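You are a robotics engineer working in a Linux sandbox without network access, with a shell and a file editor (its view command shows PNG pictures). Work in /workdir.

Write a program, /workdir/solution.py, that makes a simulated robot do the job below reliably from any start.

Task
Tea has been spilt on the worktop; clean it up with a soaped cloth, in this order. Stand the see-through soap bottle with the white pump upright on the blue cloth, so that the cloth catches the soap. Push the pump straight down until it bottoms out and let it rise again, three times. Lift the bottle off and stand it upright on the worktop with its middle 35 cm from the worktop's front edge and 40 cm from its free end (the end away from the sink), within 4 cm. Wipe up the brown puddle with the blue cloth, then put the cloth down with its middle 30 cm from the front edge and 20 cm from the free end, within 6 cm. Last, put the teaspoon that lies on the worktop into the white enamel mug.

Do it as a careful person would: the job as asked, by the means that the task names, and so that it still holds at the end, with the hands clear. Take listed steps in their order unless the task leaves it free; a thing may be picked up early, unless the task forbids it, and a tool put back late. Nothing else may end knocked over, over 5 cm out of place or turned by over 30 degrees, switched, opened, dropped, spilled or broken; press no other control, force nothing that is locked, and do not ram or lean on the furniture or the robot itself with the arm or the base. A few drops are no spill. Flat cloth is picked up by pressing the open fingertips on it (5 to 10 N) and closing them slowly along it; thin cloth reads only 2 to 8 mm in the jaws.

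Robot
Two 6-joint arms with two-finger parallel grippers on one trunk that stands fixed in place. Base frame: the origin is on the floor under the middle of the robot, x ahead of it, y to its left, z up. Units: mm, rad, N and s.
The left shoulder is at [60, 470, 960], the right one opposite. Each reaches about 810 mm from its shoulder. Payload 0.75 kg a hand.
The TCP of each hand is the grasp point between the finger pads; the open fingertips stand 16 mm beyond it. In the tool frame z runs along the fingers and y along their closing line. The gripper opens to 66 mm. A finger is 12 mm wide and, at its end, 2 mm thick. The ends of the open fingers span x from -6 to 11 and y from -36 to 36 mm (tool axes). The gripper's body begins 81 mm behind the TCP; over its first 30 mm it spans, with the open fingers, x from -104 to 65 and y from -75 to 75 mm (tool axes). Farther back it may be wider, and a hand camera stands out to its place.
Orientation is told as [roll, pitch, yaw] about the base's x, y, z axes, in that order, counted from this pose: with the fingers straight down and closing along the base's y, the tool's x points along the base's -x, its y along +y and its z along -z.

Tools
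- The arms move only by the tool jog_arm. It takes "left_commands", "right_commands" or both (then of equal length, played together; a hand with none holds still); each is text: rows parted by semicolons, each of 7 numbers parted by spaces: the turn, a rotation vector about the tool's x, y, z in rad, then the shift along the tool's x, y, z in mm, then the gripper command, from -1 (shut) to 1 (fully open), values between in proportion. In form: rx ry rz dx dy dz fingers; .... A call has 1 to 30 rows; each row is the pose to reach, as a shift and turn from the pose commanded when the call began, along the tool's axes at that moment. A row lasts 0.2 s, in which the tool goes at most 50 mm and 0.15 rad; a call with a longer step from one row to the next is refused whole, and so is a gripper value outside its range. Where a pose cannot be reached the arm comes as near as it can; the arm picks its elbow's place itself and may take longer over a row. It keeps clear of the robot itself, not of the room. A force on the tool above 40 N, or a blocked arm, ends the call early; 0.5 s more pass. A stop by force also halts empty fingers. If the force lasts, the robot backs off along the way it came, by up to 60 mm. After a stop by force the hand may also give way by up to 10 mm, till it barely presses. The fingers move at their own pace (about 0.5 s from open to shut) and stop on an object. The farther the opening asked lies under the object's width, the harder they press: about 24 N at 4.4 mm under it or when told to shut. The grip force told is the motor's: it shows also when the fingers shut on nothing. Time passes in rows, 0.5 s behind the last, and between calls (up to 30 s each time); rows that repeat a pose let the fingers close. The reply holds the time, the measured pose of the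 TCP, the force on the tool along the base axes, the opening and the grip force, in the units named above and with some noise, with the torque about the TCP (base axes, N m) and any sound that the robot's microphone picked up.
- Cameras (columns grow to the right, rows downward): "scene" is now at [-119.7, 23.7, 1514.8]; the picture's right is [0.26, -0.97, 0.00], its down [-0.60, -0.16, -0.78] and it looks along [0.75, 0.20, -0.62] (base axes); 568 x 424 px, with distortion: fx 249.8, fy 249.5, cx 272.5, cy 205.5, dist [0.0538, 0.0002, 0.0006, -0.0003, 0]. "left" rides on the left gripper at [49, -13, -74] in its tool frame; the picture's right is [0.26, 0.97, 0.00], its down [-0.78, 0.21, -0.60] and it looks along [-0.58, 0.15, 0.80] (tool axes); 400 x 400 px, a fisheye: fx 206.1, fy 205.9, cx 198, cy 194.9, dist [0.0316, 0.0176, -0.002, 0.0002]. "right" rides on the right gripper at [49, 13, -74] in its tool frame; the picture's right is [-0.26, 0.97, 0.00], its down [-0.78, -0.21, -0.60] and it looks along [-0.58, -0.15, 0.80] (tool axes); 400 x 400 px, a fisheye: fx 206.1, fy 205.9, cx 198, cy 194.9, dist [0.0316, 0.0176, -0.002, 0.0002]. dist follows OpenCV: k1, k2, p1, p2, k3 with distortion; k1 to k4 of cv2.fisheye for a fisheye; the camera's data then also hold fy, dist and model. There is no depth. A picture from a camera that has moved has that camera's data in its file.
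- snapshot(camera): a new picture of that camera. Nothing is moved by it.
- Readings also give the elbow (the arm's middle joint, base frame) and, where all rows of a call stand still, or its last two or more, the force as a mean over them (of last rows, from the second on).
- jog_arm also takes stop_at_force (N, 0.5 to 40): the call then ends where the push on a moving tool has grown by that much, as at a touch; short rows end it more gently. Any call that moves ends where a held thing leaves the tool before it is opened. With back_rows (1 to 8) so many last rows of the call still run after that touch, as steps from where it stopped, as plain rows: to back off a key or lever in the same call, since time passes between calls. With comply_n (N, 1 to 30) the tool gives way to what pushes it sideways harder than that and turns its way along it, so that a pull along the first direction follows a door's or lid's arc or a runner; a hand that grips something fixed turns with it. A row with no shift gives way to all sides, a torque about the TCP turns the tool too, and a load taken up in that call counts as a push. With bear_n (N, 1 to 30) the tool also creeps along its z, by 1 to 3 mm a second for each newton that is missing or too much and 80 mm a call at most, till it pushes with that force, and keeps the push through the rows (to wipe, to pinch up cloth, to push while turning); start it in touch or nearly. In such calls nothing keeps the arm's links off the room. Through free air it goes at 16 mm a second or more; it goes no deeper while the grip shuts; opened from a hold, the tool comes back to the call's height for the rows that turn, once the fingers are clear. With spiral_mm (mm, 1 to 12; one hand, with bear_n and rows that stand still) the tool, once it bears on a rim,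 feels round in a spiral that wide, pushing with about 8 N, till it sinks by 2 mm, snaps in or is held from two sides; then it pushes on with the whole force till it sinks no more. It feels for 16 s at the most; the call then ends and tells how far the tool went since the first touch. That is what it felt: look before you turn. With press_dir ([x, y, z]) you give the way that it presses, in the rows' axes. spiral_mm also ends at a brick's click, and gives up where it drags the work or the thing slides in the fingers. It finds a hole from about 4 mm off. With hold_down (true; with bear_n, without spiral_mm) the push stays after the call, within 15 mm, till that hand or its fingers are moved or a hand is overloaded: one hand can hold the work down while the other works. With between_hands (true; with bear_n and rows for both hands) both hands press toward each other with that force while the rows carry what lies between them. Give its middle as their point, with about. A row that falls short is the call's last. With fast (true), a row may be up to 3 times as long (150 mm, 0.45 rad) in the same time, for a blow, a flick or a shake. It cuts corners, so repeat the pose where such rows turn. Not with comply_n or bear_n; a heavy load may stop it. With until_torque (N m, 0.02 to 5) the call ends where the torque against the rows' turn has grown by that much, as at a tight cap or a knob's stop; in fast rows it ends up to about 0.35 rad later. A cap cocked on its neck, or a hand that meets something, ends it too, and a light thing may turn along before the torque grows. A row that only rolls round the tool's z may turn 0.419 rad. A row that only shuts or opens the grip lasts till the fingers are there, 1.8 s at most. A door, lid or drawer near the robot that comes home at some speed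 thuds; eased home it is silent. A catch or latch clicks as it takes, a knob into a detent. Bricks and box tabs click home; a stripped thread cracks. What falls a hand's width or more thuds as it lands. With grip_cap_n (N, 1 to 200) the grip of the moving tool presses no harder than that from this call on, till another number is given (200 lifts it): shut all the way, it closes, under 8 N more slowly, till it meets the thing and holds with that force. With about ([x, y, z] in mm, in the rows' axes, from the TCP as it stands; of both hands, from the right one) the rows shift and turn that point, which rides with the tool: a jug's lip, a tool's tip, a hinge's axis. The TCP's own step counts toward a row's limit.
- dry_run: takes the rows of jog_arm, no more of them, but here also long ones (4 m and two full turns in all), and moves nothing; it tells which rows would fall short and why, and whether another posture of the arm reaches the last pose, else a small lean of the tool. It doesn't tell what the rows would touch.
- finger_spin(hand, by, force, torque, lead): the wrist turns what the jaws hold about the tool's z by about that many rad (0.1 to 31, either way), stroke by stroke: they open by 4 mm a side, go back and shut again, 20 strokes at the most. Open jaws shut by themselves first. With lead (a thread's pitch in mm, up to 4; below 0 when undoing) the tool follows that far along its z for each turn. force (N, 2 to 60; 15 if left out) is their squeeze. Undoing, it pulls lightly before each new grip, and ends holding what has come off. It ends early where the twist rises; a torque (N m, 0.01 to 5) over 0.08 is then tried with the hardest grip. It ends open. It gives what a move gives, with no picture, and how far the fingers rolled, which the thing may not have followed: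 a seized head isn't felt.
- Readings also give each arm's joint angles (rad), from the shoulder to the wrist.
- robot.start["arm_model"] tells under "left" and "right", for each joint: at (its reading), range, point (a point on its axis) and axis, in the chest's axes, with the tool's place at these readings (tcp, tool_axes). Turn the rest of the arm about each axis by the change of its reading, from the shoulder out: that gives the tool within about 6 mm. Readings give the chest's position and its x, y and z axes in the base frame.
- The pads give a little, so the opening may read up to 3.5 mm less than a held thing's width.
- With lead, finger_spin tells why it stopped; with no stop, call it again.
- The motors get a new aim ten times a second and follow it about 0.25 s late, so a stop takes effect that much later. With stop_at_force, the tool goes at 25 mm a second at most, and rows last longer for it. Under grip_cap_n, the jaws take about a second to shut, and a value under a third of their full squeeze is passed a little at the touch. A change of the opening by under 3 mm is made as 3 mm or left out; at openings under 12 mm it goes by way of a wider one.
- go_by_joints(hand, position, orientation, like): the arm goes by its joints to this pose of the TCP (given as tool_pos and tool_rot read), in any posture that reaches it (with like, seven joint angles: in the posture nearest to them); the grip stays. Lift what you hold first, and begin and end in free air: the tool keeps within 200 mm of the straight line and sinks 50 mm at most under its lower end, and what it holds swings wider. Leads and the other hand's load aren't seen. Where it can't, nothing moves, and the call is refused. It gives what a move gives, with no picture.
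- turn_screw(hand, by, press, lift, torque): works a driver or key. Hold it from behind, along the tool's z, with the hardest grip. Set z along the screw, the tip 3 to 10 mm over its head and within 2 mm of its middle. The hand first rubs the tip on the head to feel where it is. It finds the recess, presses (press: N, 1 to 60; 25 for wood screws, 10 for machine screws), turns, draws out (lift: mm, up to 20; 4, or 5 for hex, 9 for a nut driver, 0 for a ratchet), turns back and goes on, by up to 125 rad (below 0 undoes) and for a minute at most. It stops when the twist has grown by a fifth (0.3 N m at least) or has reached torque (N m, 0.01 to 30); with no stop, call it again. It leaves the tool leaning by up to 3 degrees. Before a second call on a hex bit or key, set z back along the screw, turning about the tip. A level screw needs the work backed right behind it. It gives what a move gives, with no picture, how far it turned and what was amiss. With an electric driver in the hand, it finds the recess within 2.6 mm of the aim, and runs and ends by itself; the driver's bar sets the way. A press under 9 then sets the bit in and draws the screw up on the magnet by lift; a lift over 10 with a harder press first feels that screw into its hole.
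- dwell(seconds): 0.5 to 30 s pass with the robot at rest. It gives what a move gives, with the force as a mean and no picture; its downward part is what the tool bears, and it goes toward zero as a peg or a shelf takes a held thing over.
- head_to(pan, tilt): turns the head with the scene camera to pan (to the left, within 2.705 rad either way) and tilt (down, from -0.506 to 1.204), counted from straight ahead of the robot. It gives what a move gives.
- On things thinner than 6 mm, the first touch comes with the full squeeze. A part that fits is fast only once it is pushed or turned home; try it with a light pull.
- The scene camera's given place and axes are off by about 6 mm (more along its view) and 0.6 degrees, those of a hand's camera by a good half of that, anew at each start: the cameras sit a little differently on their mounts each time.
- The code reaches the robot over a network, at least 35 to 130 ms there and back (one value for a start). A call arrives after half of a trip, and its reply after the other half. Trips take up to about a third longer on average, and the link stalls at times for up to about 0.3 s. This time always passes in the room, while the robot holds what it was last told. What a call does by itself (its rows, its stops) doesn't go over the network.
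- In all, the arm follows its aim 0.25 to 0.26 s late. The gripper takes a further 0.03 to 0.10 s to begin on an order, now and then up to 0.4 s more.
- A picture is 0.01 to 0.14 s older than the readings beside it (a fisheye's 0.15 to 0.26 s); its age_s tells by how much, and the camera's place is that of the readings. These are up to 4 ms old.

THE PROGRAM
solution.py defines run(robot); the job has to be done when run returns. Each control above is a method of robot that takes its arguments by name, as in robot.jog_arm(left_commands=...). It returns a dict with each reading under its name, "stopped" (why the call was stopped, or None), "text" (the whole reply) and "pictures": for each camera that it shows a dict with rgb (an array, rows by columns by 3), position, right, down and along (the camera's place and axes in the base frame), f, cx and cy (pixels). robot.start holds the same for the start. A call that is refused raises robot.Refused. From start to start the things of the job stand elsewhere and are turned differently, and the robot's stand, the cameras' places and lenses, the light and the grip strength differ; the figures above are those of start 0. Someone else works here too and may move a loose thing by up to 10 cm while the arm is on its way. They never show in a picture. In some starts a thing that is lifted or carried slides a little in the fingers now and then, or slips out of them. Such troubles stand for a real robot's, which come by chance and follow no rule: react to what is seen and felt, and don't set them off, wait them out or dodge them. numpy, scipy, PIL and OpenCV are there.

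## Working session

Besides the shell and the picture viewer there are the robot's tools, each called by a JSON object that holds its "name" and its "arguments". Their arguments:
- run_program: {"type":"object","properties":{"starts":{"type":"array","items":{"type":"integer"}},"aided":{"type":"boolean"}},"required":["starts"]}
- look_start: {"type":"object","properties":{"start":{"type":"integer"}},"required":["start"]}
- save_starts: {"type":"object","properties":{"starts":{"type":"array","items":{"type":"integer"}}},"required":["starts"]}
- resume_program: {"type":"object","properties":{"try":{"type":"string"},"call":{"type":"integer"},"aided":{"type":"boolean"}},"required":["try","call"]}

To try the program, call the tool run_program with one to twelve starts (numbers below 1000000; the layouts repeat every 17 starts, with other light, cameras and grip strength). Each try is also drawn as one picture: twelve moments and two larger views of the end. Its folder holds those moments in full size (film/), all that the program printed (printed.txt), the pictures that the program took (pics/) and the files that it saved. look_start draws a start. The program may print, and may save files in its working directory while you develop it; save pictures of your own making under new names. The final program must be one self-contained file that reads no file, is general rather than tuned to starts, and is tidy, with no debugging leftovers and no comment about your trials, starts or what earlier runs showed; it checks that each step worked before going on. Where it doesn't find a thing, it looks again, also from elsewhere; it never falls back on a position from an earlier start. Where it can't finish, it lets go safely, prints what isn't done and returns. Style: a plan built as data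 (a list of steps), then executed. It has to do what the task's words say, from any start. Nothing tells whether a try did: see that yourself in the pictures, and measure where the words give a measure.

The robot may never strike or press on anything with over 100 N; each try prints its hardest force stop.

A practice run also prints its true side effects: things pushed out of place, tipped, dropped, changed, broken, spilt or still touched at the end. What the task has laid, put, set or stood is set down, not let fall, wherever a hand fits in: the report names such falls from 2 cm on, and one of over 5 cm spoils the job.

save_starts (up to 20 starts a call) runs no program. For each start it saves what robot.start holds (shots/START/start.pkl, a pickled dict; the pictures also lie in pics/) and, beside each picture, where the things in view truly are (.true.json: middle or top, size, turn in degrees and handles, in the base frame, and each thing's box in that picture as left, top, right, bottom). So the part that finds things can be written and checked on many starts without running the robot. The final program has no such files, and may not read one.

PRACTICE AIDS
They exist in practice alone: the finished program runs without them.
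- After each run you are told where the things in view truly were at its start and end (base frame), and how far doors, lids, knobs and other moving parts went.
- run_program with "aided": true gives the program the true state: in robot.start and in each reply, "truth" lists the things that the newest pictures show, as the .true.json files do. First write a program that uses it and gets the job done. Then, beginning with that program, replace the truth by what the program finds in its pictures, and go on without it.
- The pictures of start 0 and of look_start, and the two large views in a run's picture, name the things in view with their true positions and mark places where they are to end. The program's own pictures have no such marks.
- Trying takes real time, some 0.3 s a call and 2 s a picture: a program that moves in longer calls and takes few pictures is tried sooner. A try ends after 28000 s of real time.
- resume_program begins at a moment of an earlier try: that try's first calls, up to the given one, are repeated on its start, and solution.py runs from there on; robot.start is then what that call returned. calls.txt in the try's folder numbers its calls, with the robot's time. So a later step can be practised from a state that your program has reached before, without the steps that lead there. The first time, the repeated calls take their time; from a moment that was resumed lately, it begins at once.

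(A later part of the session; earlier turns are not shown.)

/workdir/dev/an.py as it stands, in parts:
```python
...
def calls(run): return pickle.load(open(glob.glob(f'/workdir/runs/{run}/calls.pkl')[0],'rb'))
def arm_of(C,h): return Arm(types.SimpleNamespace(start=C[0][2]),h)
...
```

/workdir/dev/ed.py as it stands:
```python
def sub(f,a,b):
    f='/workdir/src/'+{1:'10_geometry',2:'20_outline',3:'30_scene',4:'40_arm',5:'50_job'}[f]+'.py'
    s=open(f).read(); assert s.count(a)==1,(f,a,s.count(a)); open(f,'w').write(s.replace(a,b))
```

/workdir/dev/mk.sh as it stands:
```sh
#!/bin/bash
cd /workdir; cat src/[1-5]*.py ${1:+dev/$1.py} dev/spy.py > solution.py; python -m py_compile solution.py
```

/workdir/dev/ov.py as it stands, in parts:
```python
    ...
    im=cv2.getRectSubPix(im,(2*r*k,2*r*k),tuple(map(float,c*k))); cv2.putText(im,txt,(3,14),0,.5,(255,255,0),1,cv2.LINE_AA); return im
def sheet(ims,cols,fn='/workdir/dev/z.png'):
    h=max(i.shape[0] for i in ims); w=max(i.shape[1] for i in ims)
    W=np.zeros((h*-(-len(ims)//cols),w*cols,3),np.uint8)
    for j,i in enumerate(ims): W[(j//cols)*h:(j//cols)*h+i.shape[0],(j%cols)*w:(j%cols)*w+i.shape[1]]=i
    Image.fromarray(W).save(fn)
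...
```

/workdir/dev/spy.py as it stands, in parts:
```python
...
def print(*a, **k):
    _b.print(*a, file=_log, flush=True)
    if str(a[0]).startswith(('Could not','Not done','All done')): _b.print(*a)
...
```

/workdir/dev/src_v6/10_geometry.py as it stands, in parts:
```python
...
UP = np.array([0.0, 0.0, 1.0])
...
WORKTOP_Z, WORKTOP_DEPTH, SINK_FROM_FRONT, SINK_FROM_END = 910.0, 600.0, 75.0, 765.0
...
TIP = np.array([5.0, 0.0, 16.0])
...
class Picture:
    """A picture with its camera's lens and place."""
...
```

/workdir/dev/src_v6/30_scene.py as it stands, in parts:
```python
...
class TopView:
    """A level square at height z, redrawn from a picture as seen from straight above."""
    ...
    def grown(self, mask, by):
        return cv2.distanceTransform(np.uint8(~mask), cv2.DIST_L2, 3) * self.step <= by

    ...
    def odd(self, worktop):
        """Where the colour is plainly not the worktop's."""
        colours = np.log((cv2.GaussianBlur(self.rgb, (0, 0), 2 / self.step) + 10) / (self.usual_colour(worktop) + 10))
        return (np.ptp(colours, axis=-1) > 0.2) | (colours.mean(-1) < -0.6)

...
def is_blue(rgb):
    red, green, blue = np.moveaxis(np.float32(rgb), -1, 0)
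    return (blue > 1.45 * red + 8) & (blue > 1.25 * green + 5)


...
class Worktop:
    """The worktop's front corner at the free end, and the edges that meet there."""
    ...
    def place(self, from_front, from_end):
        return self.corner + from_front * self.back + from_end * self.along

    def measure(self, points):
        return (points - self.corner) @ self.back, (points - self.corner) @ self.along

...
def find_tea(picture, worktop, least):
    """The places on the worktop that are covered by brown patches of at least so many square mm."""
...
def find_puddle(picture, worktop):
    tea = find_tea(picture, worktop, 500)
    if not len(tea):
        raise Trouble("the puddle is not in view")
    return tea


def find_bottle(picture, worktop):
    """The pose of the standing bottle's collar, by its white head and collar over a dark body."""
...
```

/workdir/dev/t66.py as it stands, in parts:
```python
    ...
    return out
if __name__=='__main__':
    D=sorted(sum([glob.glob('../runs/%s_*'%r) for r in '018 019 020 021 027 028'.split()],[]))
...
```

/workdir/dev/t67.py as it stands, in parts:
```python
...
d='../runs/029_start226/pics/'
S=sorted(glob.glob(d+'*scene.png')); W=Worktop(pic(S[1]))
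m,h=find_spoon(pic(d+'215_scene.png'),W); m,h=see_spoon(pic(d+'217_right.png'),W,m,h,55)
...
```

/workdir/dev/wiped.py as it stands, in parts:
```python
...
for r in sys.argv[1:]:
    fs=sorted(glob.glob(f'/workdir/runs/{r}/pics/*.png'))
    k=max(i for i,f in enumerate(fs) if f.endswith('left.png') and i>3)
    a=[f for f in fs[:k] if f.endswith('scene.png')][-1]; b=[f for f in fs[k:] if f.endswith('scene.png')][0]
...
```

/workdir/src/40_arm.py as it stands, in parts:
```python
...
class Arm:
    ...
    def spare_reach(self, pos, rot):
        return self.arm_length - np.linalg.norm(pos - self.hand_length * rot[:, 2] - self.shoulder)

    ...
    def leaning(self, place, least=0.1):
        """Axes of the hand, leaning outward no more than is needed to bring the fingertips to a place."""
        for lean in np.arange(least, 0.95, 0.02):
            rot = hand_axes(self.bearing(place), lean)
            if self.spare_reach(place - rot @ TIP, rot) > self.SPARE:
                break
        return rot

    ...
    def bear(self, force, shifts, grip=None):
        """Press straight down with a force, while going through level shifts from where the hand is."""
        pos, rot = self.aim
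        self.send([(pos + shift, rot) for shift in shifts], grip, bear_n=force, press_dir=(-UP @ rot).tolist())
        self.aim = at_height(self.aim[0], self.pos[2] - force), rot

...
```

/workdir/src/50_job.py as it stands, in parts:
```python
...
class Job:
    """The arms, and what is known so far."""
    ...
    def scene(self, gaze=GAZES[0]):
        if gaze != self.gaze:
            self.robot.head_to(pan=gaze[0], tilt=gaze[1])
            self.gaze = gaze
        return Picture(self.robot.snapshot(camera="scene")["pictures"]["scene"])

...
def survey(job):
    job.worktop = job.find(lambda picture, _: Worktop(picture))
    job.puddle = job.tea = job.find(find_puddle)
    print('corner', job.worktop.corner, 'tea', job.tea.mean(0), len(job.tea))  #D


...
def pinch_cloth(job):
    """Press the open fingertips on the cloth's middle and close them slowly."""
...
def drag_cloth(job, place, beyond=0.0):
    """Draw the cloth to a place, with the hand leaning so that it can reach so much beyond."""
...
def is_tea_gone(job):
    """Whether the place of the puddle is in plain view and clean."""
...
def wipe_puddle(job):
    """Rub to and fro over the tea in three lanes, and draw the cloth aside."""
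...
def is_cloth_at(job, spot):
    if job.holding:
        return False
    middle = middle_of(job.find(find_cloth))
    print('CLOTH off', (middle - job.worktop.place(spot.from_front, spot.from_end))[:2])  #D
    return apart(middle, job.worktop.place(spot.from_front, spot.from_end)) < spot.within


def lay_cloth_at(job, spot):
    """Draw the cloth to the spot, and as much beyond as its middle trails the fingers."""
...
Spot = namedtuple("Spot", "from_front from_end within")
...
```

```bash
cd /workdir/dev; cat an.py lib.py | head -60; cat > t70.py <<'E'
# top views of the puddle before / after the wipe, unaided runs
import sys,glob,json,os
sys.path.insert(0,'/workdir/dev')
from ov import *
import builtins
def load(f):
    d=json.load(open(f[:-4]+'.json')); d['rgb']=np.array(Image.open(f).convert('RGB')); return Picture(d)
def pair(r):
    fs=sorted(glob.glob(f'/workdir/runs/{r}/pics/*.png'))
    k=max(i for i,f in enumerate(fs) if f.endswith('left.png') and i>3)
    sc=[f for f in fs if f.endswith('scene.png')]
    first=load(sc[1]); W=Worktop(first); pud=find_puddle(load(sc[2]),W)
    a=[f for f in fs[:k] if f.endswith('scene.png')][-1]; b=[f for f in fs[k:] if f.endswith('scene.png')][0]
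    return W,pud,load(sc[2]),load(a),load(b),load(sc[-1])
if __name__=='__main__':
  ims=[]
  for r in sys.argv[1:]:
    try: W,pud,f,a,b,e=pair(r)
    except Exception as x: builtins.print(r,x); continue
    m=pud.mean(0); row=[]
    for P in (a,b):
        v=TopView(P,WORKTOP_Z,m,75,1.0); im=v.rgb[::-1,::-1]; u=np.median(im.reshape(-1,3),0)
        im=np.clip((im/u-1)*400+150,0,255).astype(np.uint8).copy(); row.append(im)
    im=np.hstack(row); cv2.putText(im,r[:3]+' '+r[9:],(3,12),0,.4,(255,255,0),1,cv2.LINE_AA); ims.append(im)
    builtins.print(r,len(pud)*4,'r',round(np.linalg.norm(pud-m,axis=1).max()),np.round(W.measure(m)))
  sheet(ims,5)
E
python t70.py $(cd ../runs; ls -d 033_* 029_* 022_* 023_*) 2>&1 | grep -v "^edge" | tail -50
```

```text
import glob,pickle,sys,types,numpy as np
def load_src(pat='[1-5]*'):
    g={}
    for f in sorted(glob.glob(f'/workdir/src/{pat}.py')): exec(compile(open(f).read(),f,'exec'),g)
    return g
globals().update({k:v for k,v in load_src().items() if not k.startswith('__')})
np.set_printoptions(precision=1,suppress=True,linewidth=200)
def calls(run): return pickle.load(open(glob.glob(f'/workdir/runs/{run}/calls.pkl')[0],'rb'))
def arm_of(C,h): return Arm(types.SimpleNamespace(start=C[0][2]),h)
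def aims(C,h):
    A=arm_of(C,h); aim=A.aim
    for i,(n,k,o) in enumerate(C):
        if n=='go_by_joints' and k['hand']==h: aim=np.array(k['position']),Rotation.from_euler('xyz',k['orientation']).as_matrix()@FINGERS_DOWN
        elif n=='jog_arm' and h+'_commands' in k:
            r=np.array(k[h+'_commands'].split(';')[-1].split(),float); aim=aim[0]+aim[1]@r[3:6],aim[1]@turn(r[:3])
        else: continue
        A.read(o); q=A.inverse(A.pos,A.rot,A.joints)[0]
        yield i,A,aim,q-A.inverse(*aim,q)[0],A.torques(q,A.wrench)
import numpy as np, cv2, pickle, time
from scipy.spatial.transform import Rotation as Rot
R0=np.diag([-1.,1.,-1.])
def rot_of(rpy): return Rot.from_euler('xyz',rpy).as_matrix()@R0
def rpy_of(R): return Rot.from_matrix(R@R0).as_euler('xyz')
def rv(v): return Rot.from_rotvec(v).as_matrix()
def logR(R): return Rot.from_matrix(R).as_rotvec()
def unit(v): v=np.asarray(v,float); return v/np.linalg.norm(v)
def aim(head,lean,roll=0.):
    "fingers lean from straight down toward heading; roll about the fingers (deg)"
    h,l,r=np.radians([head,lean,roll])
    return rv([0,0,h])@rv([0,-l,0])@R0@rv([0,0,r])
class Kin:
    def __init__(s,start,hand):
        m=start['arm_model'][hand]; k=[0,1,3,4,5,6]; s.k=k
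        c=np.array(start['chest position']); 
        s.at=np.array(m['at'])[k]; s.rng=np.array(m['range'])[k]
        s.pt=np.array(m['point'])[k]+c; s.ax=np.array([unit(a) for a in np.array(m['axis'])[k]])
        s.tcp=np.array(m['tcp'])+c; s.R=Rot.from_matrix(np.array(m['tool_axes']).T).as_matrix()
    def fk(s,q,full=False):
        R=np.eye(3); t=np.zeros(3); P=[];A=[]
        for i in range(6):
            P.append(R@s.pt[i]+t); A.append(R@s.ax[i])
            Ri=cv2.Rodrigues(s.ax[i]*(q[i]-s.at[i]))[0]
            t=t+R@(s.pt[i]-Ri@s.pt[i]); R=R@Ri
        p=R@s.tcp+t; Rt=R@s.R
        return (p,Rt,np.array(P),np.array(A)) if full else (p,Rt)
    def ik(s,p,R,q,n=60):
        q=np.array(q,float)
        for _ in range(n):
            pp,RR,P,A=s.fk(q,True)
            e=np.r_[p-pp,200*logR(R@RR.T)]
            if np.linalg.norm(e)<.05: break
            J=np.vstack([np.cross(A,pp-P).T,200*A.T])
            dq=np.linalg.solve(J.T@J+25*np.eye(6),J.T@e)
            dq*=min(1,.3/np.abs(dq).max())
            q=np.clip(q+dq,s.rng[:,0],s.rng[:,1])
        return q,np.linalg.norm(e)
def cam_R(c): return np.array([c['right'],c['down'],c['along']],float).T
def project(c,P):
    X=(np.asarray(P,float).reshape(-1,3)-c['position'])@cam_R(c)
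    d=c['dist']
022_start204 3144 r 37 [395. 239.]
022_start205 3136 r 37 [384. 237.]
022_start206 3064 r 35 [393. 238.]
022_start207 3220 r 36 [395. 239.]
022_start208 2924 r 35 [386. 236.]
022_start209 3224 r 37 [393. 239.]
022_start210 3092 r 36 [387. 239.]
022_start211 3304 r 38 [394. 240.]
022_start212 3296 r 38 [392. 240.]
022_start213 3284 r 38 [393. 239.]
022_start214 3100 r 37 [397. 241.]
022_start215 3264 r 37 [402. 243.]
023_start216 3120 r 36 [398. 237.]
023_start217 3160 r 37 [392. 242.]
023_start218 2856 r 34 [386. 236.]
023_start219 3252 r 37 [397. 239.]
023_start220 3092 r 36 [388. 238.]
023_start27714 3056 r 35 [400. 243.]
023_start340077 3368 r 38 [397. 240.]
023_start5003 3008 r 36 [391. 236.]
023_start518306 3444 r 39 [399. 242.]
023_start702441 3072 r 36 [392. 239.]
023_start91250 3316 r 37 [399. 241.]
023_start963158 3024 r 35 [382. 235.]
029_start221 3172 r 36 [393. 238.]
029_start222 3096 r 37 [391. 239.]
029_start223 3192 r 36 [391. 235.]
029_start224 3112 r 36 [394. 238.]
029_start225 3176 r 36 [398. 239.]
029_start226 3292 r 38 [395. 241.]
029_start227 3132 r 37 [391. 238.]
029_start228 3232 r 36 [396. 240.]
029_start229 2956 r 35 [386. 236.]
029_start230 2972 r 35 [388. 240.]
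029_start231 3000 r 35 [388. 236.]
029_start232 3196 r 37 [392. 241.]
033_start235 3160 r 37 [399. 241.]
033_start236 3168 r 37 [396. 239.]
033_start237 3384 r 38 [401. 240.]
033_start238 3272 r 37 [395. 240.]
033_start239 3112 r 36 [396. 239.]
033_start240 3048 r 35 [396. 239.]
033_start241 2832 r 34 [388. 236.]
033_start242 3224 r 36 [403. 240.]
033_start243 3212 r 37 [398. 239.]
033_start244 3012 r 36 [391. 236.]
033_start245 3240 r 37 [392. 240.]
033_start246 2976 r 35 [385. 235.]
```

View /workdir/dev/z.png

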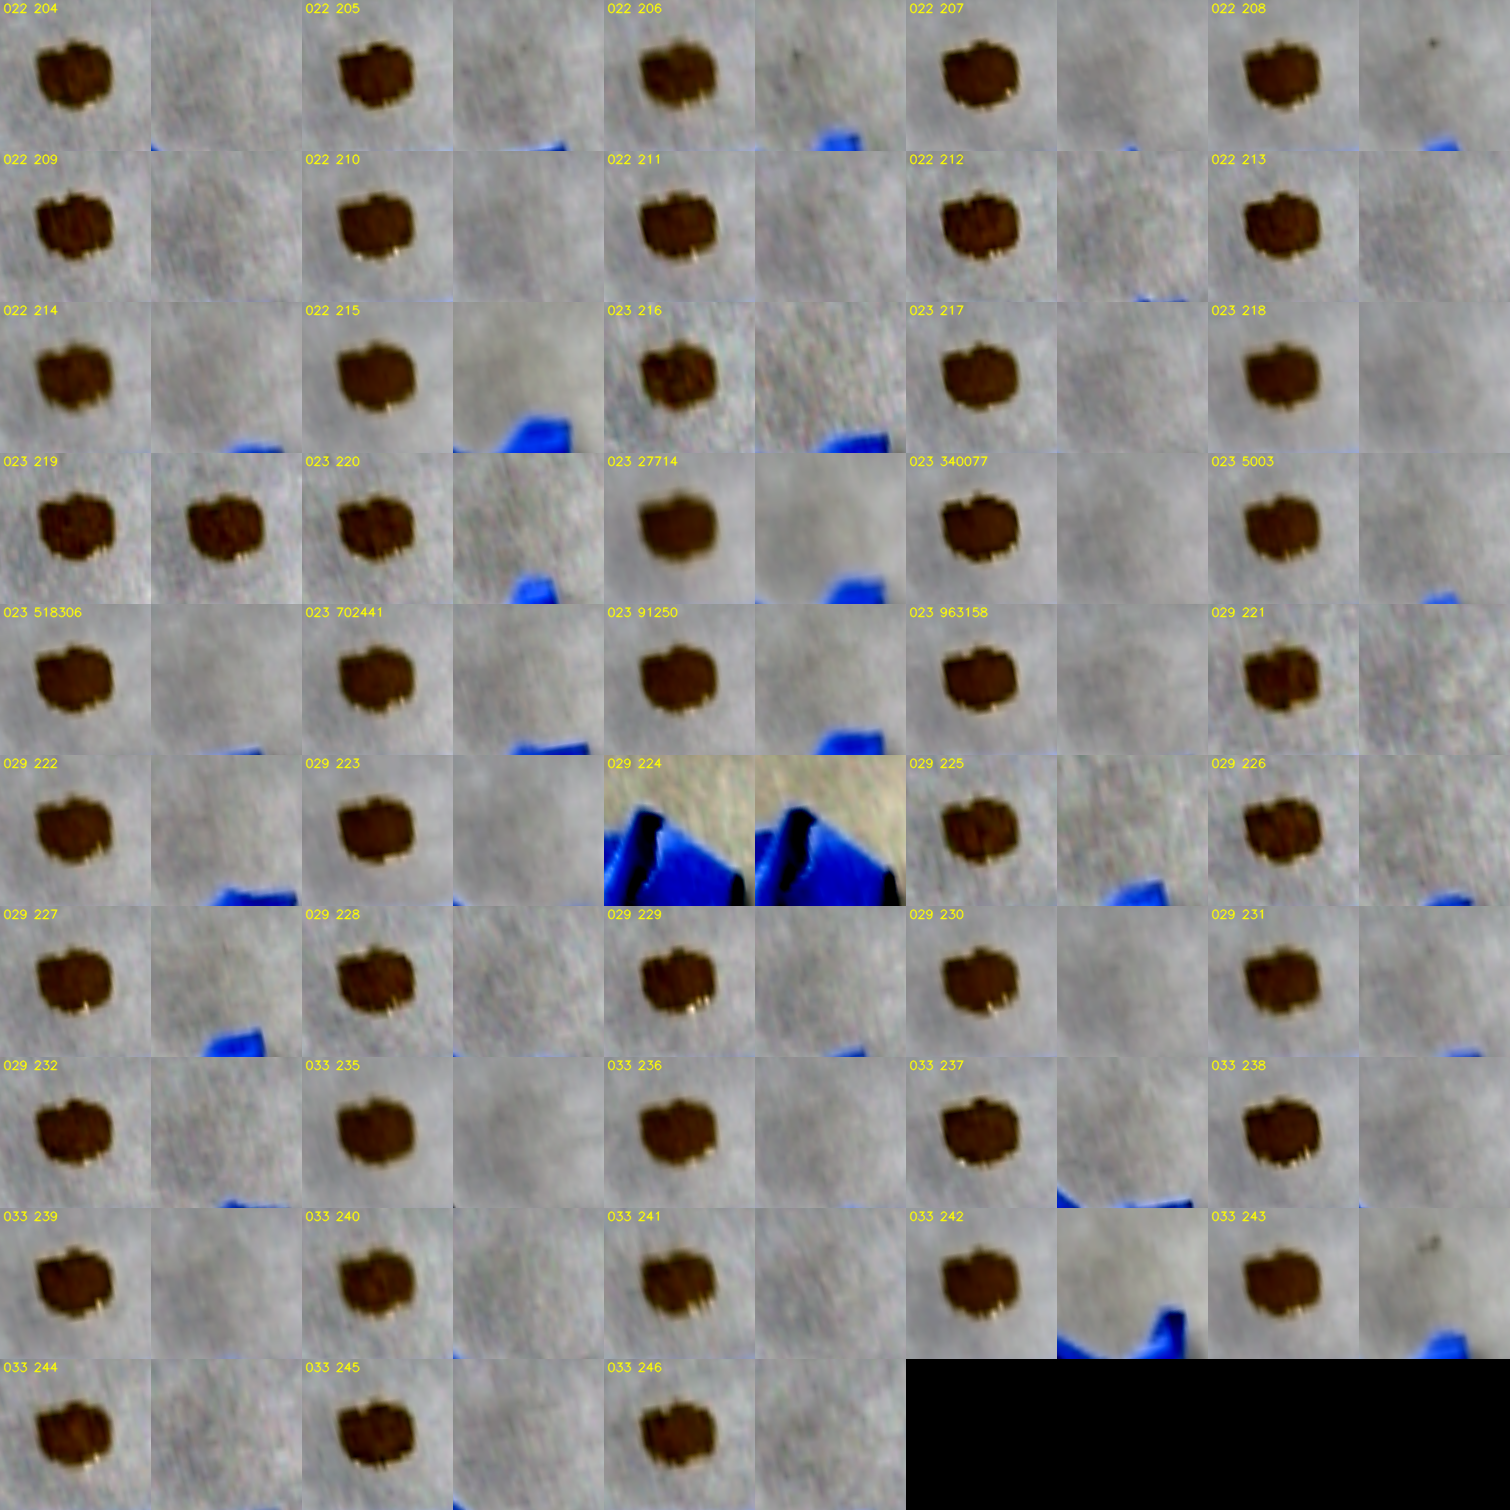

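```bash
cd /workdir/dev; cat > t71.py <<'E'
from t70 import *
def stat(P,W,pud):
    m=pud.mean(0); v=TopView(P,WORKTOP_Z,m,160); r=np.linalg.norm(pud-m,axis=1).max()
    there=np.linalg.norm(v.points-m,axis=-1)<r+8
    bare=~v.grown(v.odd(W),25)
    out=[]
    for s in (2,3,4):
        fine=cv2.GaussianBlur(v.rgb,(0,0),s/v.step); 
        for ch in (fine[...,2],fine[...,1:].mean(-1)):
            g=np.float32(cv2.medianBlur(np.uint8(np.clip(ch*1.3,0,255)),21))/1.3
            out.append(((1-ch/g)[there&bare]).max() if (there&bare).any() else np.nan)
    return np.array(out)*100,(there&bare).sum()/there.sum()
for r in sys.argv[1:]:
    W,pud,f,a,b,e=pair(r); builtins.print(r,*stat(b,W,pud))
E
python t71.py $(cd ../runs; ls -d 033_* 029_* 022_* 023_*) 2>&1 | grep -v "^edge" | cut -c1-80
python - <<'E'
from ov import *
C=calls('030_start226') if glob.glob('/workdir/runs/030_start226') else None
A=arm_of(C,'left')
for dx,dy in((0,0),(50,50),(0,-50),(0,100),(50,-50)):
  for far in (41,60,75,95):
    p=np.array([280+395+dx+far,470-239+dy,950.]); R=A.leaning(p,0.5); print(dx,dy,far,round(np.degrees(np.arccos(-R[2,2]))),round(A.spare_reach(p-R@TIP,R)),round(A.spare_reach(p-35*UP-R@TIP,R)))
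E
```

```text
022_start204 [3.4 3.7 3.1 3.  2.6 2.5] 1.0
022_start205 [4.5 4.4 3.7 3.8 3.  3.3] 1.0
022_start206 [8.9 8.3 7.4 6.4 5.5 4.9] 0.9330572808833678
022_start207 [2.4 2.4 2.1 2.4 2.1 2.1] 1.0
022_start208 [12.3 12.   9.6  9.   7.4  6.6] 0.9923237962316818
022_start209 [3.5 4.  3.1 3.3 2.5 2.9] 1.0
022_start210 [3.3 2.9 2.8 2.5 2.4 2.1] 1.0
022_start211 [5.  4.9 4.1 4.3 3.5 3.6] 1.0
022_start212 [3.9 4.1 3.6 3.8 3.3 3.5] 1.0
022_start213 [2.3 2.3 1.9 1.8 1.6 1.7] 1.0
022_start214 [2.6 2.4 2.  1.9 1.7 1.6] 0.9987220447284345
022_start215 [1.9 2.1 1.8 1.9 1.7 1.8] 0.746417445482866
023_start216 [4.4 4.6 3.6 3.7 3.  2.9] 0.9426063470627954
023_start217 [2.9 2.7 2.4 2.3 2.  2. ] 1.0
023_start218 [2.3 2.5 2.4 2.3 2.2 2. ] 1.0
023_start219 [nan nan nan nan nan nan] 0.0
023_start220 [4.3 4.5 3.5 3.6 2.8 2.8] 0.8447284345047923
023_start27714 [2.4 2.3 2.2 2.1 2.1 1.9] 0.8997940974605353
023_start340077 [3.3 2.7 2.8 2.4 2.4 2. ] 1.0
023_start5003 [3.1 3.6 2.8 3.3 2.7 2.8] 0.991407799074686
023_start518306 [2.6 2.3 2.3 2.  2.  1.8] 1.0
023_start702441 [2.6 2.5 2.  2.  1.7 1.9] 0.9847984137475215
023_start91250 [3.8 3.6 3.4 3.3 3.  2.8] 0.877292852624921
023_start963158 [2.5 2.7 2.2 2.4 2.  2. ] 1.0
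029_start221 [3.4 3.4 2.8 2.8 2.1 2.3] 1.0
029_start222 [3.5 3.3 3.  2.8 2.5 2.3] 0.9392789373814042
029_start223 [2.8 2.7 2.4 2.3 2.  1.9] 1.0
029_start224 [1.3 1.4 1.2 1.3 1.1 1.2] 0.10263335584064821
029_start225 [5.6 4.9 4.8 4.1 3.9 3.4] 0.8889606197546804
029_start226 [4.4 4.1 3.6 3.7 2.9 3.1] 0.9824135839902971
029_start227 [3.4 3.2 3.1 3.2 2.9 2.6] 0.8645367412140575
029_start228 [3.5 3.9 2.9 3.2 2.4 2.6] 1.0
029_start229 [2.8 3.2 2.4 2.8 2.1 2.2] 1.0
029_start230 [2.9 3.  2.5 2.6 2.1 2.1] 1.0
029_start231 [3.7 3.4 3.  2.7 2.5 2.4] 1.0
029_start232 [3.1 2.9 2.8 2.4 2.4 2.3] 0.9962709757613425
033_start235 [2.7 2.9 2.3 2.5 2.  2.2] 1.0
033_start236 [2.8 2.5 2.3 2.1 2.1 1.9] 1.0
033_start237 [2.6 2.6 2.2 2.4 2.  2.2] 0.9970466627288836
033_start238 [2.9 2.5 2.6 2.1 2.1 1.9] 1.0
033_start239 [2.4 2.4 2.2 2.1 2.1 1.8] 1.0
033_start240 [2.9 2.6 2.5 2.2 2.1 1.8] 1.0
033_start241 [3.4 3.6 2.9 3.2 2.4 2.7] 1.0
033_start242 [2.5 2.1 2.  1.7 1.9 1.6] 0.7914783731439639
033_start243 [10.2  9.5  8.7  7.9  7.3  6.6] 0.8640101201771031
033_start244 [3.9 4.3 3.3 3.5 2.6 2.9] 1.0
033_start245 [3.4 3.4 3.  2.8 2.5 2.4] 1.0
033_start246 [4.9 4.5 4.5 4.1 4.  3.7] 1.0
0 0 41 41 25 34
0 0 60 47 27 34
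0 0 75 52 27 34
0 0 95 54 16 22
50 50 41 52 27 34
50 50 60 54 16 22
50 50 75 54 1 7
50 50 95 54 -18 -12
0 -50 41 47 26 34
0 -50 60 53 27 33
0 -50 75 54 17 23
0 -50 95 54 -1 5
0 100 41 34 27 37
0 100 60 39 26 35
0 100 75 44 28 36
0 100 95 49 27 34
50 -50 41 54 2 8
50 -50 60 54 -15 -9
50 -50 75 54 -29 -23
50 -50 95 54 -47 -42
```

```bash
cd /workdir/dev; python - <<'E'
import cv2,numpy as np
def g(s,n):
    im=cv2.imread(f'/workdir/runs/033_start{s}/pics/{n}.png')
    if 'scene' in n: im=cv2.resize(im[80:280,200:400],(300,300),interpolation=cv2.INTER_CUBIC)
    else: im=cv2.resize(im,(300,300),interpolation=cv2.INTER_AREA)
    im=np.clip(im*(160/np.percentile(im,90)),0,255).astype(np.uint8); cv2.putText(im,f'{s} {n}',(4,14),0,.5,(0,255,255),1,cv2.LINE_AA); return im
rows=[[g(236,n) for n in('160_scene','162_right','164_right','170_scene','172_right')],
[g(239,n) for n in('161_scene','165_right','167_right','174_scene','177_right')],
[g(242,n) for n in('160_scene','189_scene','191_right','193_right','199_scene')],
[g(243,n) for n in('113_left','116_left','126_left','129_left','135_scene')]]
cv2.imwrite('z.png',np.vstack([np.hstack(r) for r in rows]))
E
```

```text
(no output)
```

View /workdir/dev/z.png

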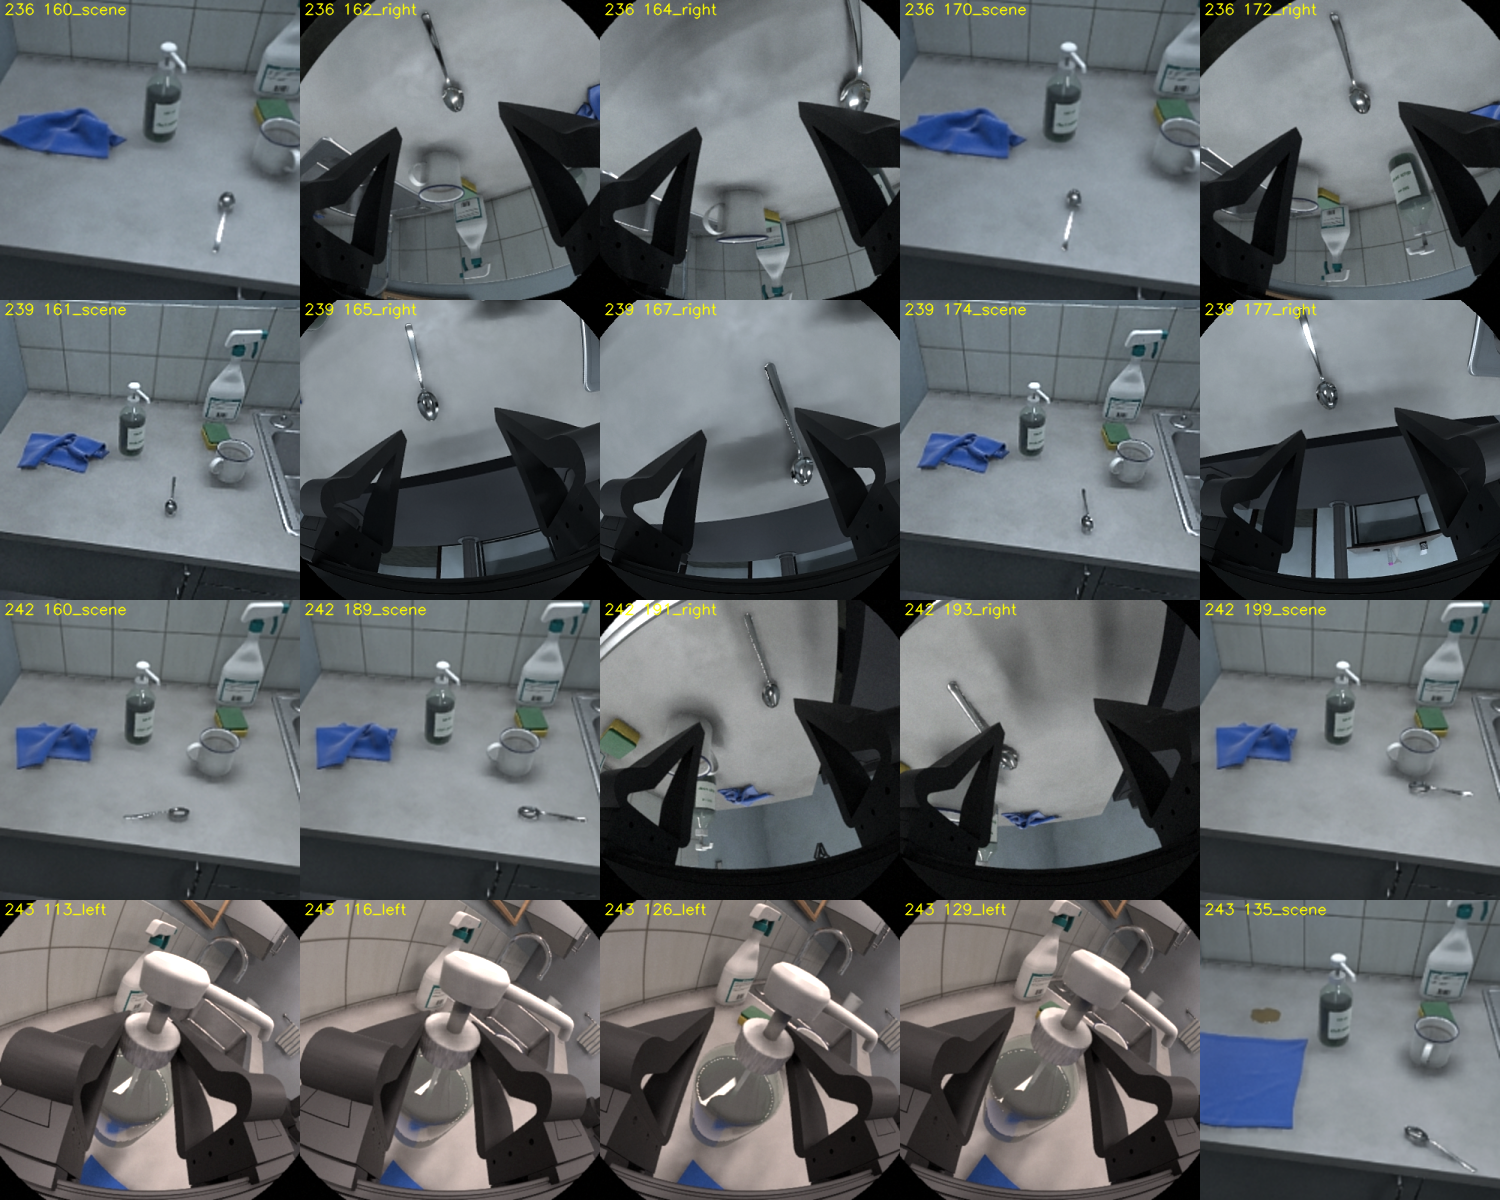

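```bash
cd /workdir/dev; cat > t72.py <<'E'
from t70 import *
import io,contextlib
for r in sys.argv[1:]:
    with contextlib.redirect_stdout(io.StringIO()):
        fs=sorted(glob.glob(f'/workdir/runs/{r}/pics/*.png')); sc=[f for f in fs if f.endswith('scene.png')]
        W=Worktop(load(sc[1])); out=[]
        for f in sc[1:]:
            try:
                c=find_bottle(load(f),W); d=(c[:3]-W.place(350,400))[:2]
                if np.linalg.norm(d)<80 and (not out or np.linalg.norm(d-out[-1][1])>4): out.append((f[-13:-10],d))
            except Trouble: pass
        c0=find_bottle(load(sc[2]),W)
    builtins.print(r,'corner',W.corner[:2],'b0',c0[:2],out)
E
python t72.py $(cd ../runs; ls -d 033_*)
```

```text
033_start235 corner [343.3 532.4] b0 [513.5  70.9] [('130', array([-7.8, -8. ]))]
033_start236 corner [289.6 428.8] b0 [459.8 -30.6] [('130', array([-1.8, -8. ]))]
033_start237 corner [287.3 533.1] b0 [459.3  71.1] [('128', array([-1.9, -8.3]))]
033_start238 corner [272.  480.6] b0 [449.7  30.7] [('130', array([-0.3, -5.3]))]
033_start239 corner [276.8 472.1] b0 [448.9  18.1] [('131', array([-7.9, -4.3]))]
033_start240 corner [277.5 467.7] b0 [455.4  16.7] [('132', array([ 1.9, -2.8]))]
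033_start241 corner [269.3 558.6] b0 [439.2 111.7] [('131', array([-8.1, -0.8]))]
033_start242 corner [301.7 469.4] b0 [475.8  11.4] [('130', array([  0.1, -12.3]))]
033_start243 corner [288.7 486.3] b0 [460.7  27.8] [('135', array([-22. , -18.5])), ('170', array([0. , 1.5]))]
033_start244 corner [276.1 476.9] b0 [448.   29.9] [('129', array([-6.1, -0.8]))]
033_start245 corner [279.6 533.2] b0 [447.6  73.2] [('128', array([ -9.9, -12.3]))]
033_start246 corner [267.9 417.1] b0 [431.9 -25.4] [('129', array([-4. ,  1.5]))]
```

```bash
cd /workdir/dev; python - <<'E'
from ed import sub
sub(3,'''def find_puddle(picture, worktop):
''','''def specks(view):
    """Where, away from the cloth, small spots are a little darker than what lies round them."""
    blue = cv2.GaussianBlur(view.rgb[..., 2], (0, 0), 2 / view.step)
    return (blue < 0.925 * ndimage.median_filter(blue, 21)) & ~view.grown(is_blue(view.rgb), 25)


def find_puddle(picture, worktop):
''')
sub(1,'''def depth_in(polygon, place):
''','''def radius_of(points):
    return np.linalg.norm(points - points.mean(0), axis=1).max()


def depth_in(polygon, place):
''')
sub(5,'''    """Whether the place of the puddle is in plain view and clean."""
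    picture, middle = job.scene(), job.puddle.mean(0)
    tea = find_tea(picture, job.worktop, 30)
    tea = tea[np.linalg.norm(tea - middle, axis=1) < 110]
    job.tea = tea if len(tea) else job.puddle
    view = TopView(picture, WORKTOP_Z, middle, half=160)
    there = np.linalg.norm(view.points - middle, axis=-1) < np.linalg.norm(job.puddle - middle, axis=1).max()
''','''    """Whether the place of the puddle is in plain view and clean. Specks that outlast three wipes are not tea."""
    picture, middle = job.scene(), job.puddle.mean(0)
    view = TopView(picture, WORKTOP_Z, middle, half=160)
    there = np.linalg.norm(view.points - middle, axis=-1) < radius_of(job.puddle) + 3
    tea = find_tea(picture, job.worktop, 30)
    tea = tea[np.linalg.norm(tea - middle, axis=1) < 110]
    if not len(tea) and job.wipes < 3:
        tea = view.points[there & specks(view)]
    job.tea = tea if len(tea) else job.puddle
''')
sub(5,'''    middle = job.tea.mean(0) + job.scene_error
    radius = max(np.linalg.norm(job.tea - job.tea.mean(0), axis=1).max(), 30)
    if not job.holding:
        pinch_cloth(job)
    lanes = [[middle + radius * (depth * worktop.back + lane * worktop.along) for depth in (-1.3, 1.1)]
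             for lane in (0, -0.65, 0.65)]
    drag_cloth(job, lanes[0][0], beyond=2.2 * radius)
''','''    middle, radius = job.tea.mean(0) + job.scene_error, max(radius_of(job.tea), 12)
    if not job.holding:
        pinch_cloth(job)
    lanes = [[middle + depth * worktop.back + lane * radius * worktop.along for depth in (-radius - 12, radius + 19)]
             for lane in (0, -0.7, 0.7)]
    drag_cloth(job, lanes[0][0], beyond=2 * radius + 24)
''')
sub(5,'''        arm.bear(7, np.vstack([np.linspace(*leg)[1:] for leg in legs]) - here)
''','''        arm.bear(7, np.vstack([np.linspace(*leg)[1:] for leg in legs]) - here)
    job.wipes += 1
''')
sub(5,'''        self.pushes, self.spoon_in_mug = 0, False
''','''        self.pushes, self.wipes, self.spoon_in_mug = 0, 0, False
''')
E
cat > t73.py <<'E'
from t70 import *
import io,contextlib
s=''
for r in sys.argv[1:]:
    with contextlib.redirect_stdout(io.StringIO()):
        W,pud,f,a,b,e=pair(r); job=types.SimpleNamespace(scene=lambda:b,puddle=pud,worktop=W,wipes=1); ok=is_tea_gone(job)
    if not ok: builtins.print(r,len(job.tea),job.tea.mean(0)-pud.mean(0))
E
python t73.py $(cd ../runs; ls -d 033_* 029_* 022_* 023_*)
cat > e13.py <<'E'

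def run(robot):
    job = Job(robot); survey(job); arm = job.left
    is_tea_gone(job)
    wipe_puddle(job); print('STAT', is_tea_gone(job))
    far = job.puddle[np.argmax(job.puddle[:, 0])]
    job.tea = far[None] + [[0, 0, 0], [0, 2, 0]]
    try: wipe_puddle(job)
    except Trouble as e: print('Could not', e); return
    print('STAT', is_tea_gone(job))
    lay_cloth_at(job, Spot(300, 200, 33)); print('STAT', is_cloth_at(job, Spot(300, 200, 33)))
E
./mk.sh e13
```

```text
022_start206 3 [18.  32.7  0. ]
022_start208 16 [32.  1.  0.]
023_start219 820 [ 0.2 -0.2  0. ]
029_start224 778 [0. 0. 0.]
033_start243 8 [37.  1.  0.]
```

{"name": "run_program", "arguments": {"starts": [218,235,219,243], "aided": true}}

```text
start 218: the program ran to its end; ended at 83 s after 36 calls; force stops 0; side effects: none; picture: runs/034_start218/film.png
truly, at the start (base frame, mm): soap pump bottle middle [500.0, 70.0, 991.0], turned 90.0 degrees; microfibre cloth middle [496.0, 291.0, 913.0], its own corners [[639.0, 165.0, 913.0], [625.0, 424.0, 913.0], [362.0, 413.0, 913.0], [377.0, 154.0, 914.0]], 100% lying open; soap pump middle [491.0, 70.0, 1104.0], slid to -0.0 (shut 0.0, open 13.0); left sink unit worktop top [638.0, 143.0, 910.0], turned -90.0 degrees; teaspoon middle [396.0, -146.0, 917.0], turned 136.0 degrees; enamel mug middle [600.0, -119.0, 950.0], turned -98.0 degrees
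truly, at the end (base frame, mm): soap pump bottle middle [500.0, 70.0, 991.0], turned 90.0 degrees; microfibre cloth middle [627.0, 299.0, 925.0], its own corners [[669.0, 197.0, 913.0], [602.0, 396.0, 913.0], [538.0, 387.0, 914.0], [535.0, 256.0, 914.0]], 38% lying open; soap pump middle [491.0, 70.0, 1104.0], slid to -0.0 (shut 0.0, open 13.0); left sink unit worktop top [638.0, 143.0, 910.0], turned -90.0 degrees; teaspoon middle [396.0, -146.0, 917.0], turned 136.0 degrees; enamel mug middle [600.0, -119.0, 950.0], turned -98.0 degrees
truly, parts that move: soap pump slides from 0 (shut) to 13 (open) mm: -0 at the start, -0 to -0 on the way, -0 at the end; sink unit cupboard door turns from 0 (shut) to 94 (open) degrees: 0 at the start, 0 to 0 on the way, 0 at the end

start 235: the program ran to its end; ended at 84 s after 36 calls; force stops 0; side effects: none; picture: runs/034_start235/film.png
truly, at the start (base frame, mm): soap pump bottle middle [500.0, 70.0, 991.0], turned 90.0 degrees; microfibre cloth middle [496.0, 291.0, 913.0], its own corners [[639.0, 165.0, 913.0], [625.0, 424.0, 913.0], [362.0, 413.0, 913.0], [377.0, 154.0, 914.0]], 100% lying open; soap pump middle [491.0, 70.0, 1104.0], slid to -0.0 (shut 0.0, open 13.0); left sink unit worktop top [638.0, 143.0, 910.0], turned -90.0 degrees; teaspoon middle [396.0, -146.0, 917.0], turned 136.0 degrees; enamel mug middle [600.0, -119.0, 950.0], turned -98.0 degrees
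truly, at the end (base frame, mm): soap pump bottle middle [500.0, 70.0, 991.0], turned 90.0 degrees; microfibre cloth middle [650.0, 304.0, 921.0], its own corners [[763.0, 254.0, 913.0], [639.0, 386.0, 913.0], [529.0, 380.0, 913.0], [537.0, 251.0, 914.0]], 50% lying open; soap pump middle [491.0, 70.0, 1104.0], slid to -0.0 (shut 0.0, open 13.0); left sink unit worktop top [638.0, 143.0, 910.0], turned -90.0 degrees; teaspoon middle [396.0, -146.0, 917.0], turned 136.0 degrees; enamel mug middle [600.0, -119.0, 950.0], turned -98.0 degrees
truly, parts that move: soap pump slides from 0 (shut) to 13 (open) mm: -0 at the start, -0 to -0 on the way, -0 at the end; sink unit cupboard door turns from 0 (shut) to 94 (open) degrees: 0 at the start, 0 to 0 on the way, 0 at the end

start 219: the program ran to its end; ended at 84 s after 36 calls; force stops 0; side effects: none; picture: runs/034_start219/film.png
truly, at the start (base frame, mm): soap pump bottle middle [450.0, -30.0, 991.0], turned 90.0 degrees; microfibre cloth middle [446.0, 191.0, 913.0], its own corners [[589.0, 65.0, 913.0], [575.0, 324.0, 913.0], [312.0, 313.0, 913.0], [327.0, 54.0, 914.0]], 100% lying open; soap pump middle [441.0, -30.0, 1104.0], slid to -0.0 (shut 0.0, open 13.0); left sink unit worktop top [588.0, 43.0, 910.0], turned -90.0 degrees; teaspoon middle [387.0, -112.0, 917.0], turned -11.0 degrees; enamel mug middle [552.0, -223.0, 950.0], turned -162.0 degrees
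truly, at the end (base frame, mm): soap pump bottle middle [450.0, -30.0, 991.0], turned 90.0 degrees; microfibre cloth middle [584.0, 200.0, 926.0], its own corners [[619.0, 87.0, 913.0], [625.0, 268.0, 912.0], [476.0, 294.0, 913.0], [512.0, 108.0, 914.0]], 41% lying open; soap pump middle [441.0, -30.0, 1104.0], slid to -0.0 (shut 0.0, open 13.0); left sink unit worktop top [588.0, 43.0, 910.0], turned -90.0 degrees; teaspoon middle [387.0, -112.0, 917.0], turned -11.0 degrees; enamel mug middle [552.0, -223.0, 950.0], turned -162.0 degrees
truly, parts that move: soap pump slides from 0 (shut) to 13 (open) mm: -0 at the start, -0 to -0 on the way, -0 at the end; sink unit cupboard door turns from 0 (shut) to 94 (open) degrees: 0 at the start, 0 to 0 on the way, 0 at the end

start 243: the program ran to its end; ended at 92 s after 36 calls; force stops 0; side effects: none; picture: runs/034_start243/film.png
truly, at the start (base frame, mm): soap pump bottle middle [450.0, 20.0, 991.0], turned 90.0 degrees; microfibre cloth middle [446.0, 241.0, 913.0], its own corners [[589.0, 115.0, 913.0], [575.0, 374.0, 913.0], [312.0, 363.0, 913.0], [327.0, 104.0, 914.0]], 100% lying open; soap pump middle [441.0, 20.0, 1104.0], slid to -0.0 (shut 0.0, open 13.0); left sink unit worktop top [588.0, 93.0, 910.0], turned -90.0 degrees; teaspoon middle [320.0, -161.0, 917.0], turned 59.0 degrees; enamel mug middle [559.0, -152.0, 950.0], turned 162.0 degrees
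truly, at the end (base frame, mm): soap pump bottle middle [450.0, 20.0, 991.0], turned 90.0 degrees; microfibre cloth middle [598.0, 284.0, 922.0], its own corners [[598.0, 172.0, 913.0], [635.0, 414.0, 913.0], [485.0, 356.0, 913.0], [513.0, 189.0, 916.0]], 47% lying open; soap pump middle [441.0, 20.0, 1104.0], slid to -0.0 (shut 0.0, open 13.0); left sink unit worktop top [588.0, 93.0, 910.0], turned -90.0 degrees; teaspoon middle [320.0, -161.0, 917.0], turned 59.0 degrees; enamel mug middle [559.0, -152.0, 950.0], turned 162.0 degrees
truly, parts that move: soap pump slides from 0 (shut) to 13 (open) mm: -0 at the start, -0 to -0 on the way, -0 at the end
```

```bash
cd /workdir; for s in 218 219; do echo == $s; grep -v "TEXT\|snapshot\|head_to\|miss\|edge" runs/034_start$s/log.txt | sed "s/, 'press_dir[^}]*//; s/ \+/ /g; s/, / /g" | cut -c1-110 | tail -34; done; grep -h "STAT\|TEA" runs/034_start{235,243}/log.txt
```

```text
== 218
camera [1.29 1.98 0.44] 0.75
blue 0.8927810650887574 0.0 128.94724855812345
 #8 t7.6 L jog8 [477.4 295.7 943.3] F [0.8 -0.3 7.1] w 66.0 
 #9 t10.6 L jog12 [480.2 295.2 931.8] F [0.5 -1.5 11.4] w 65.9 {'bear_n': 7} 
 #10 t14.2 L jog14 [480.9 294.6 931.5] F [-5.7 0.4 12.1] w 5.0 {'bear_n': 7} 
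 #11 t15.6 L jog4 [481.0 294.6 931.5] F [-5.3 0.9 11.2] w 4.9 {'bear_n': 7} 
 #12 t17.2 L jog5 [482.2 294.5 947.6] F [2.0 -1.3 -10.1] w 4.8 
 #13 t20.2 L jog12 [647.8 284.6 959.0] F [-15.7 5.4 1.2] w 4.8 
 #14 t21.6 L jog4 [645.8 286.5 943.9] F [2.5 -1.1 7.3] w 4.8 
 #15 t23.4 L jog6 [647.7 286.3 936.6] F [1.6 -0.9 8.7] w 4.8 {'bear_n': 7} 
 #16 t28.1 L jog21 [653.9 290.4 935.1] F [17.3 -1.6 12.9] w 4.8 {'bear_n': 7} 
 #17 t32.9 L jog21 [647.0 311.5 935.3] F [17.4 -1.5 12.4] w 4.8 {'bear_n': 7} 
 #18 t37.7 L jog21 [646.3 262.4 934.8] F [17.2 -4.3 12.8] w 4.8 {'bear_n': 7} 
 #19 t39.5 L jog6 [645.5 258.7 947.3] F [1.2 -0.5 -10.3] w 4.8 
 #20 t42.7 L jog13 [467.1 336.3 954.7] F [14.9 -5.7 -3.2] w 4.8 
TEA left 0 hidden 0.0
STAT True
 #22 t46.8 L jog16 [695.4 275.8 959.5] F [-20.0 5.4 -0.4] w 4.8 
 #23 t48.2 L jog4 [696.1 275.9 946.9] F [3.1 -1.0 7.0] w 4.8 
 #24 t50.0 L jog6 [697.0 275.5 941.6] F [2.9 -0.5 9.1] w 4.8 {'bear_n': 7} 
 #25 t54.7 L jog21 [701.3 281.7 938.6] F [20.7 -3.0 13.0] w 4.8 {'bear_n': 7} 
 #26 t59.5 L jog21 [694.3 285.3 938.7] F [19.3 -3.9 12.8] w 4.8 {'bear_n': 7} 
 #27 t64.3 L jog21 [693.9 268.8 938.3] F [19.8 -3.5 12.8] w 4.8 {'bear_n': 7} 
 #28 t66.1 L jog6 [692.4 263.4 951.0] F [1.1 -0.8 -8.8] w 4.8 
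 #29 t69.9 L jog16 [464.7 334.9 955.3] F [14.8 -3.9 -2.6] w 4.8 
TEA left 0 hidden 0.0
STAT True
 #31 t73.6 L jog14 [669.9 320.6 963.4] F [-20.9 4.3 -2.9] w 4.8 
 #32 t75.0 L jog4 [669.6 321.5 945.8] F [3.7 -1.0 6.6] w 4.8 
 #33 t77.0 L jog3 [669.3 321.6 945.7] F [-6.2 1.0 -1.8] w 65.6 
 #34 t79.0 L jog7 [626.8 327.4 1038.8] F [1.5 -0.3 -7.8] w 65.7 
 #35 t82.4 L jog14 [299.0 466.8 1160.1] F [11.4 -1.5 7.5] w 65.7 
CLOTH off [ 0.76 -9.96]
STAT True
== 219
camera [-0.57 1.22 -1.28] 0.75
blue 0.8950768545333037 0.0 131.62633676393804
 #8 t7.2 L jog8 [452.8 194.8 944.6] F [2.7 -1.5 7.1] w 66.0 
 #9 t10.2 L jog12 [454.3 193.5 930.1] F [-1.6 2.0 11.5] w 66.0 {'bear_n': 7} 
 #10 t16.9 L jog14 [455.7 192.3 929.3] F [0.5 -1.3 11.1] w 4.2 {'bear_n': 7} 
 #11 t18.3 L jog4 [455.5 192.1 929.3] F [-2.0 -0.5 12.2] w 3.9 {'bear_n': 7} 
 #12 t19.8 L jog5 [455.1 193.1 942.5] F [-0.7 0.3 -10.3] w 3.9 
 #13 t22.8 L jog12 [625.6 193.8 957.5] F [-15.0 7.2 1.0] w 3.9 
 #14 t24.1 L jog4 [626.4 193.8 942.9] F [-2.4 0.4 3.2] w 3.9 
 #15 t25.9 L jog6 [627.2 193.5 933.4] F [3.1 -1.6 9.5] w 3.9 {'bear_n': 7} 
 #16 t30.6 L jog21 [635.1 198.9 930.6] F [19.0 -7.2 12.3] w 3.9 {'bear_n': 7} 
 #17 t35.4 L jog21 [624.7 217.7 930.8] F [19.3 -0.6 10.6] w 3.9 {'bear_n': 7} 
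 #18 t40.1 L jog21 [623.6 166.6 930.9] F [13.4 -9.8 9.3] w 3.9 {'bear_n': 7} 
 #19 t41.9 L jog6 [620.9 161.1 942.0] F [0.1 2.6 -7.8] w 3.9 
 #20 t45.1 L jog13 [451.7 243.7 955.8] F [14.3 -7.3 -1.2] w 3.9 
TEA left 0 hidden 0.0
STAT True
 #22 t49.1 L jog16 [677.9 185.1 958.9] F [-21.7 9.1 -0.6] w 3.9 
 #23 t50.4 L jog4 [677.6 185.2 944.6] F [4.6 -3.5 6.9] w 3.9 
 #24 t52.2 L jog6 [677.9 185.2 938.3] F [4.5 -2.2 9.3] w 3.9 {'bear_n': 7} 
 #25 t57.1 L jog21 [686.0 189.4 932.8] F [21.3 -7.4 12.1] w 3.9 {'bear_n': 7} 
 #26 t61.9 L jog21 [677.8 191.4 932.7] F [20.0 -7.4 13.3] w 3.9 {'bear_n': 7} 
 #27 t66.6 L jog21 [676.8 175.1 932.7] F [20.5 -8.2 12.4] w 3.9 {'bear_n': 7} 
 #28 t68.4 L jog6 [671.5 170.0 944.8] F [-2.8 0.9 -9.1] w 3.9 
 #29 t71.9 L jog15 [454.7 242.8 956.1] F [15.2 -7.7 -2.4] w 3.9 
TEA left 0 hidden 0.0
STAT True
 #31 t75.3 L jog13 [633.3 225.6 958.5] F [-24.4 9.7 -5.5] w 3.9 
 #32 t76.7 L jog4 [633.5 225.6 943.4] F [-4.8 2.1 4.2] w 3.9 
 #33 t78.7 L jog3 [633.7 225.7 943.4] F [2.5 -1.5 0.1] w 65.7 
 #34 t80.6 L jog7 [592.8 239.5 1039.5] F [4.1 -1.7 -6.1] w 65.7 
 #35 t83.8 L jog13 [301.1 471.5 1157.8] F [8.5 0.5 5.3] w 65.7 
CLOTH off [ 8.13 -18.79]
STAT True
TEA left 787 hidden 0.6450287592440427
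TEA left 0 hidden 0.0
STAT True
TEA left 0 hidden 0.0
STAT True
STAT True
TEA left 802 hidden 0.6443007275666937
TEA left 0 hidden 0.0
STAT True
TEA left 0 hidden 0.0
STAT True
STAT True
```

```bash
cd /workdir/dev; ls ../runs/034_start218/film; python - <<'E'
import cv2,glob,numpy as np
fs=sorted(glob.glob('/workdir/runs/034_start218/film/*.png')); print(cv2.imread(fs[0]).shape)
E
```

```text
00_0s.png
01_2s.png
02_2s.png
03_8s.png
04_20s.png
05_38s.png
06_43s.png
07_55s.png
08_70s.png
09_77s.png
10_82s.png
11_83s.png
(400, 640, 3)
```

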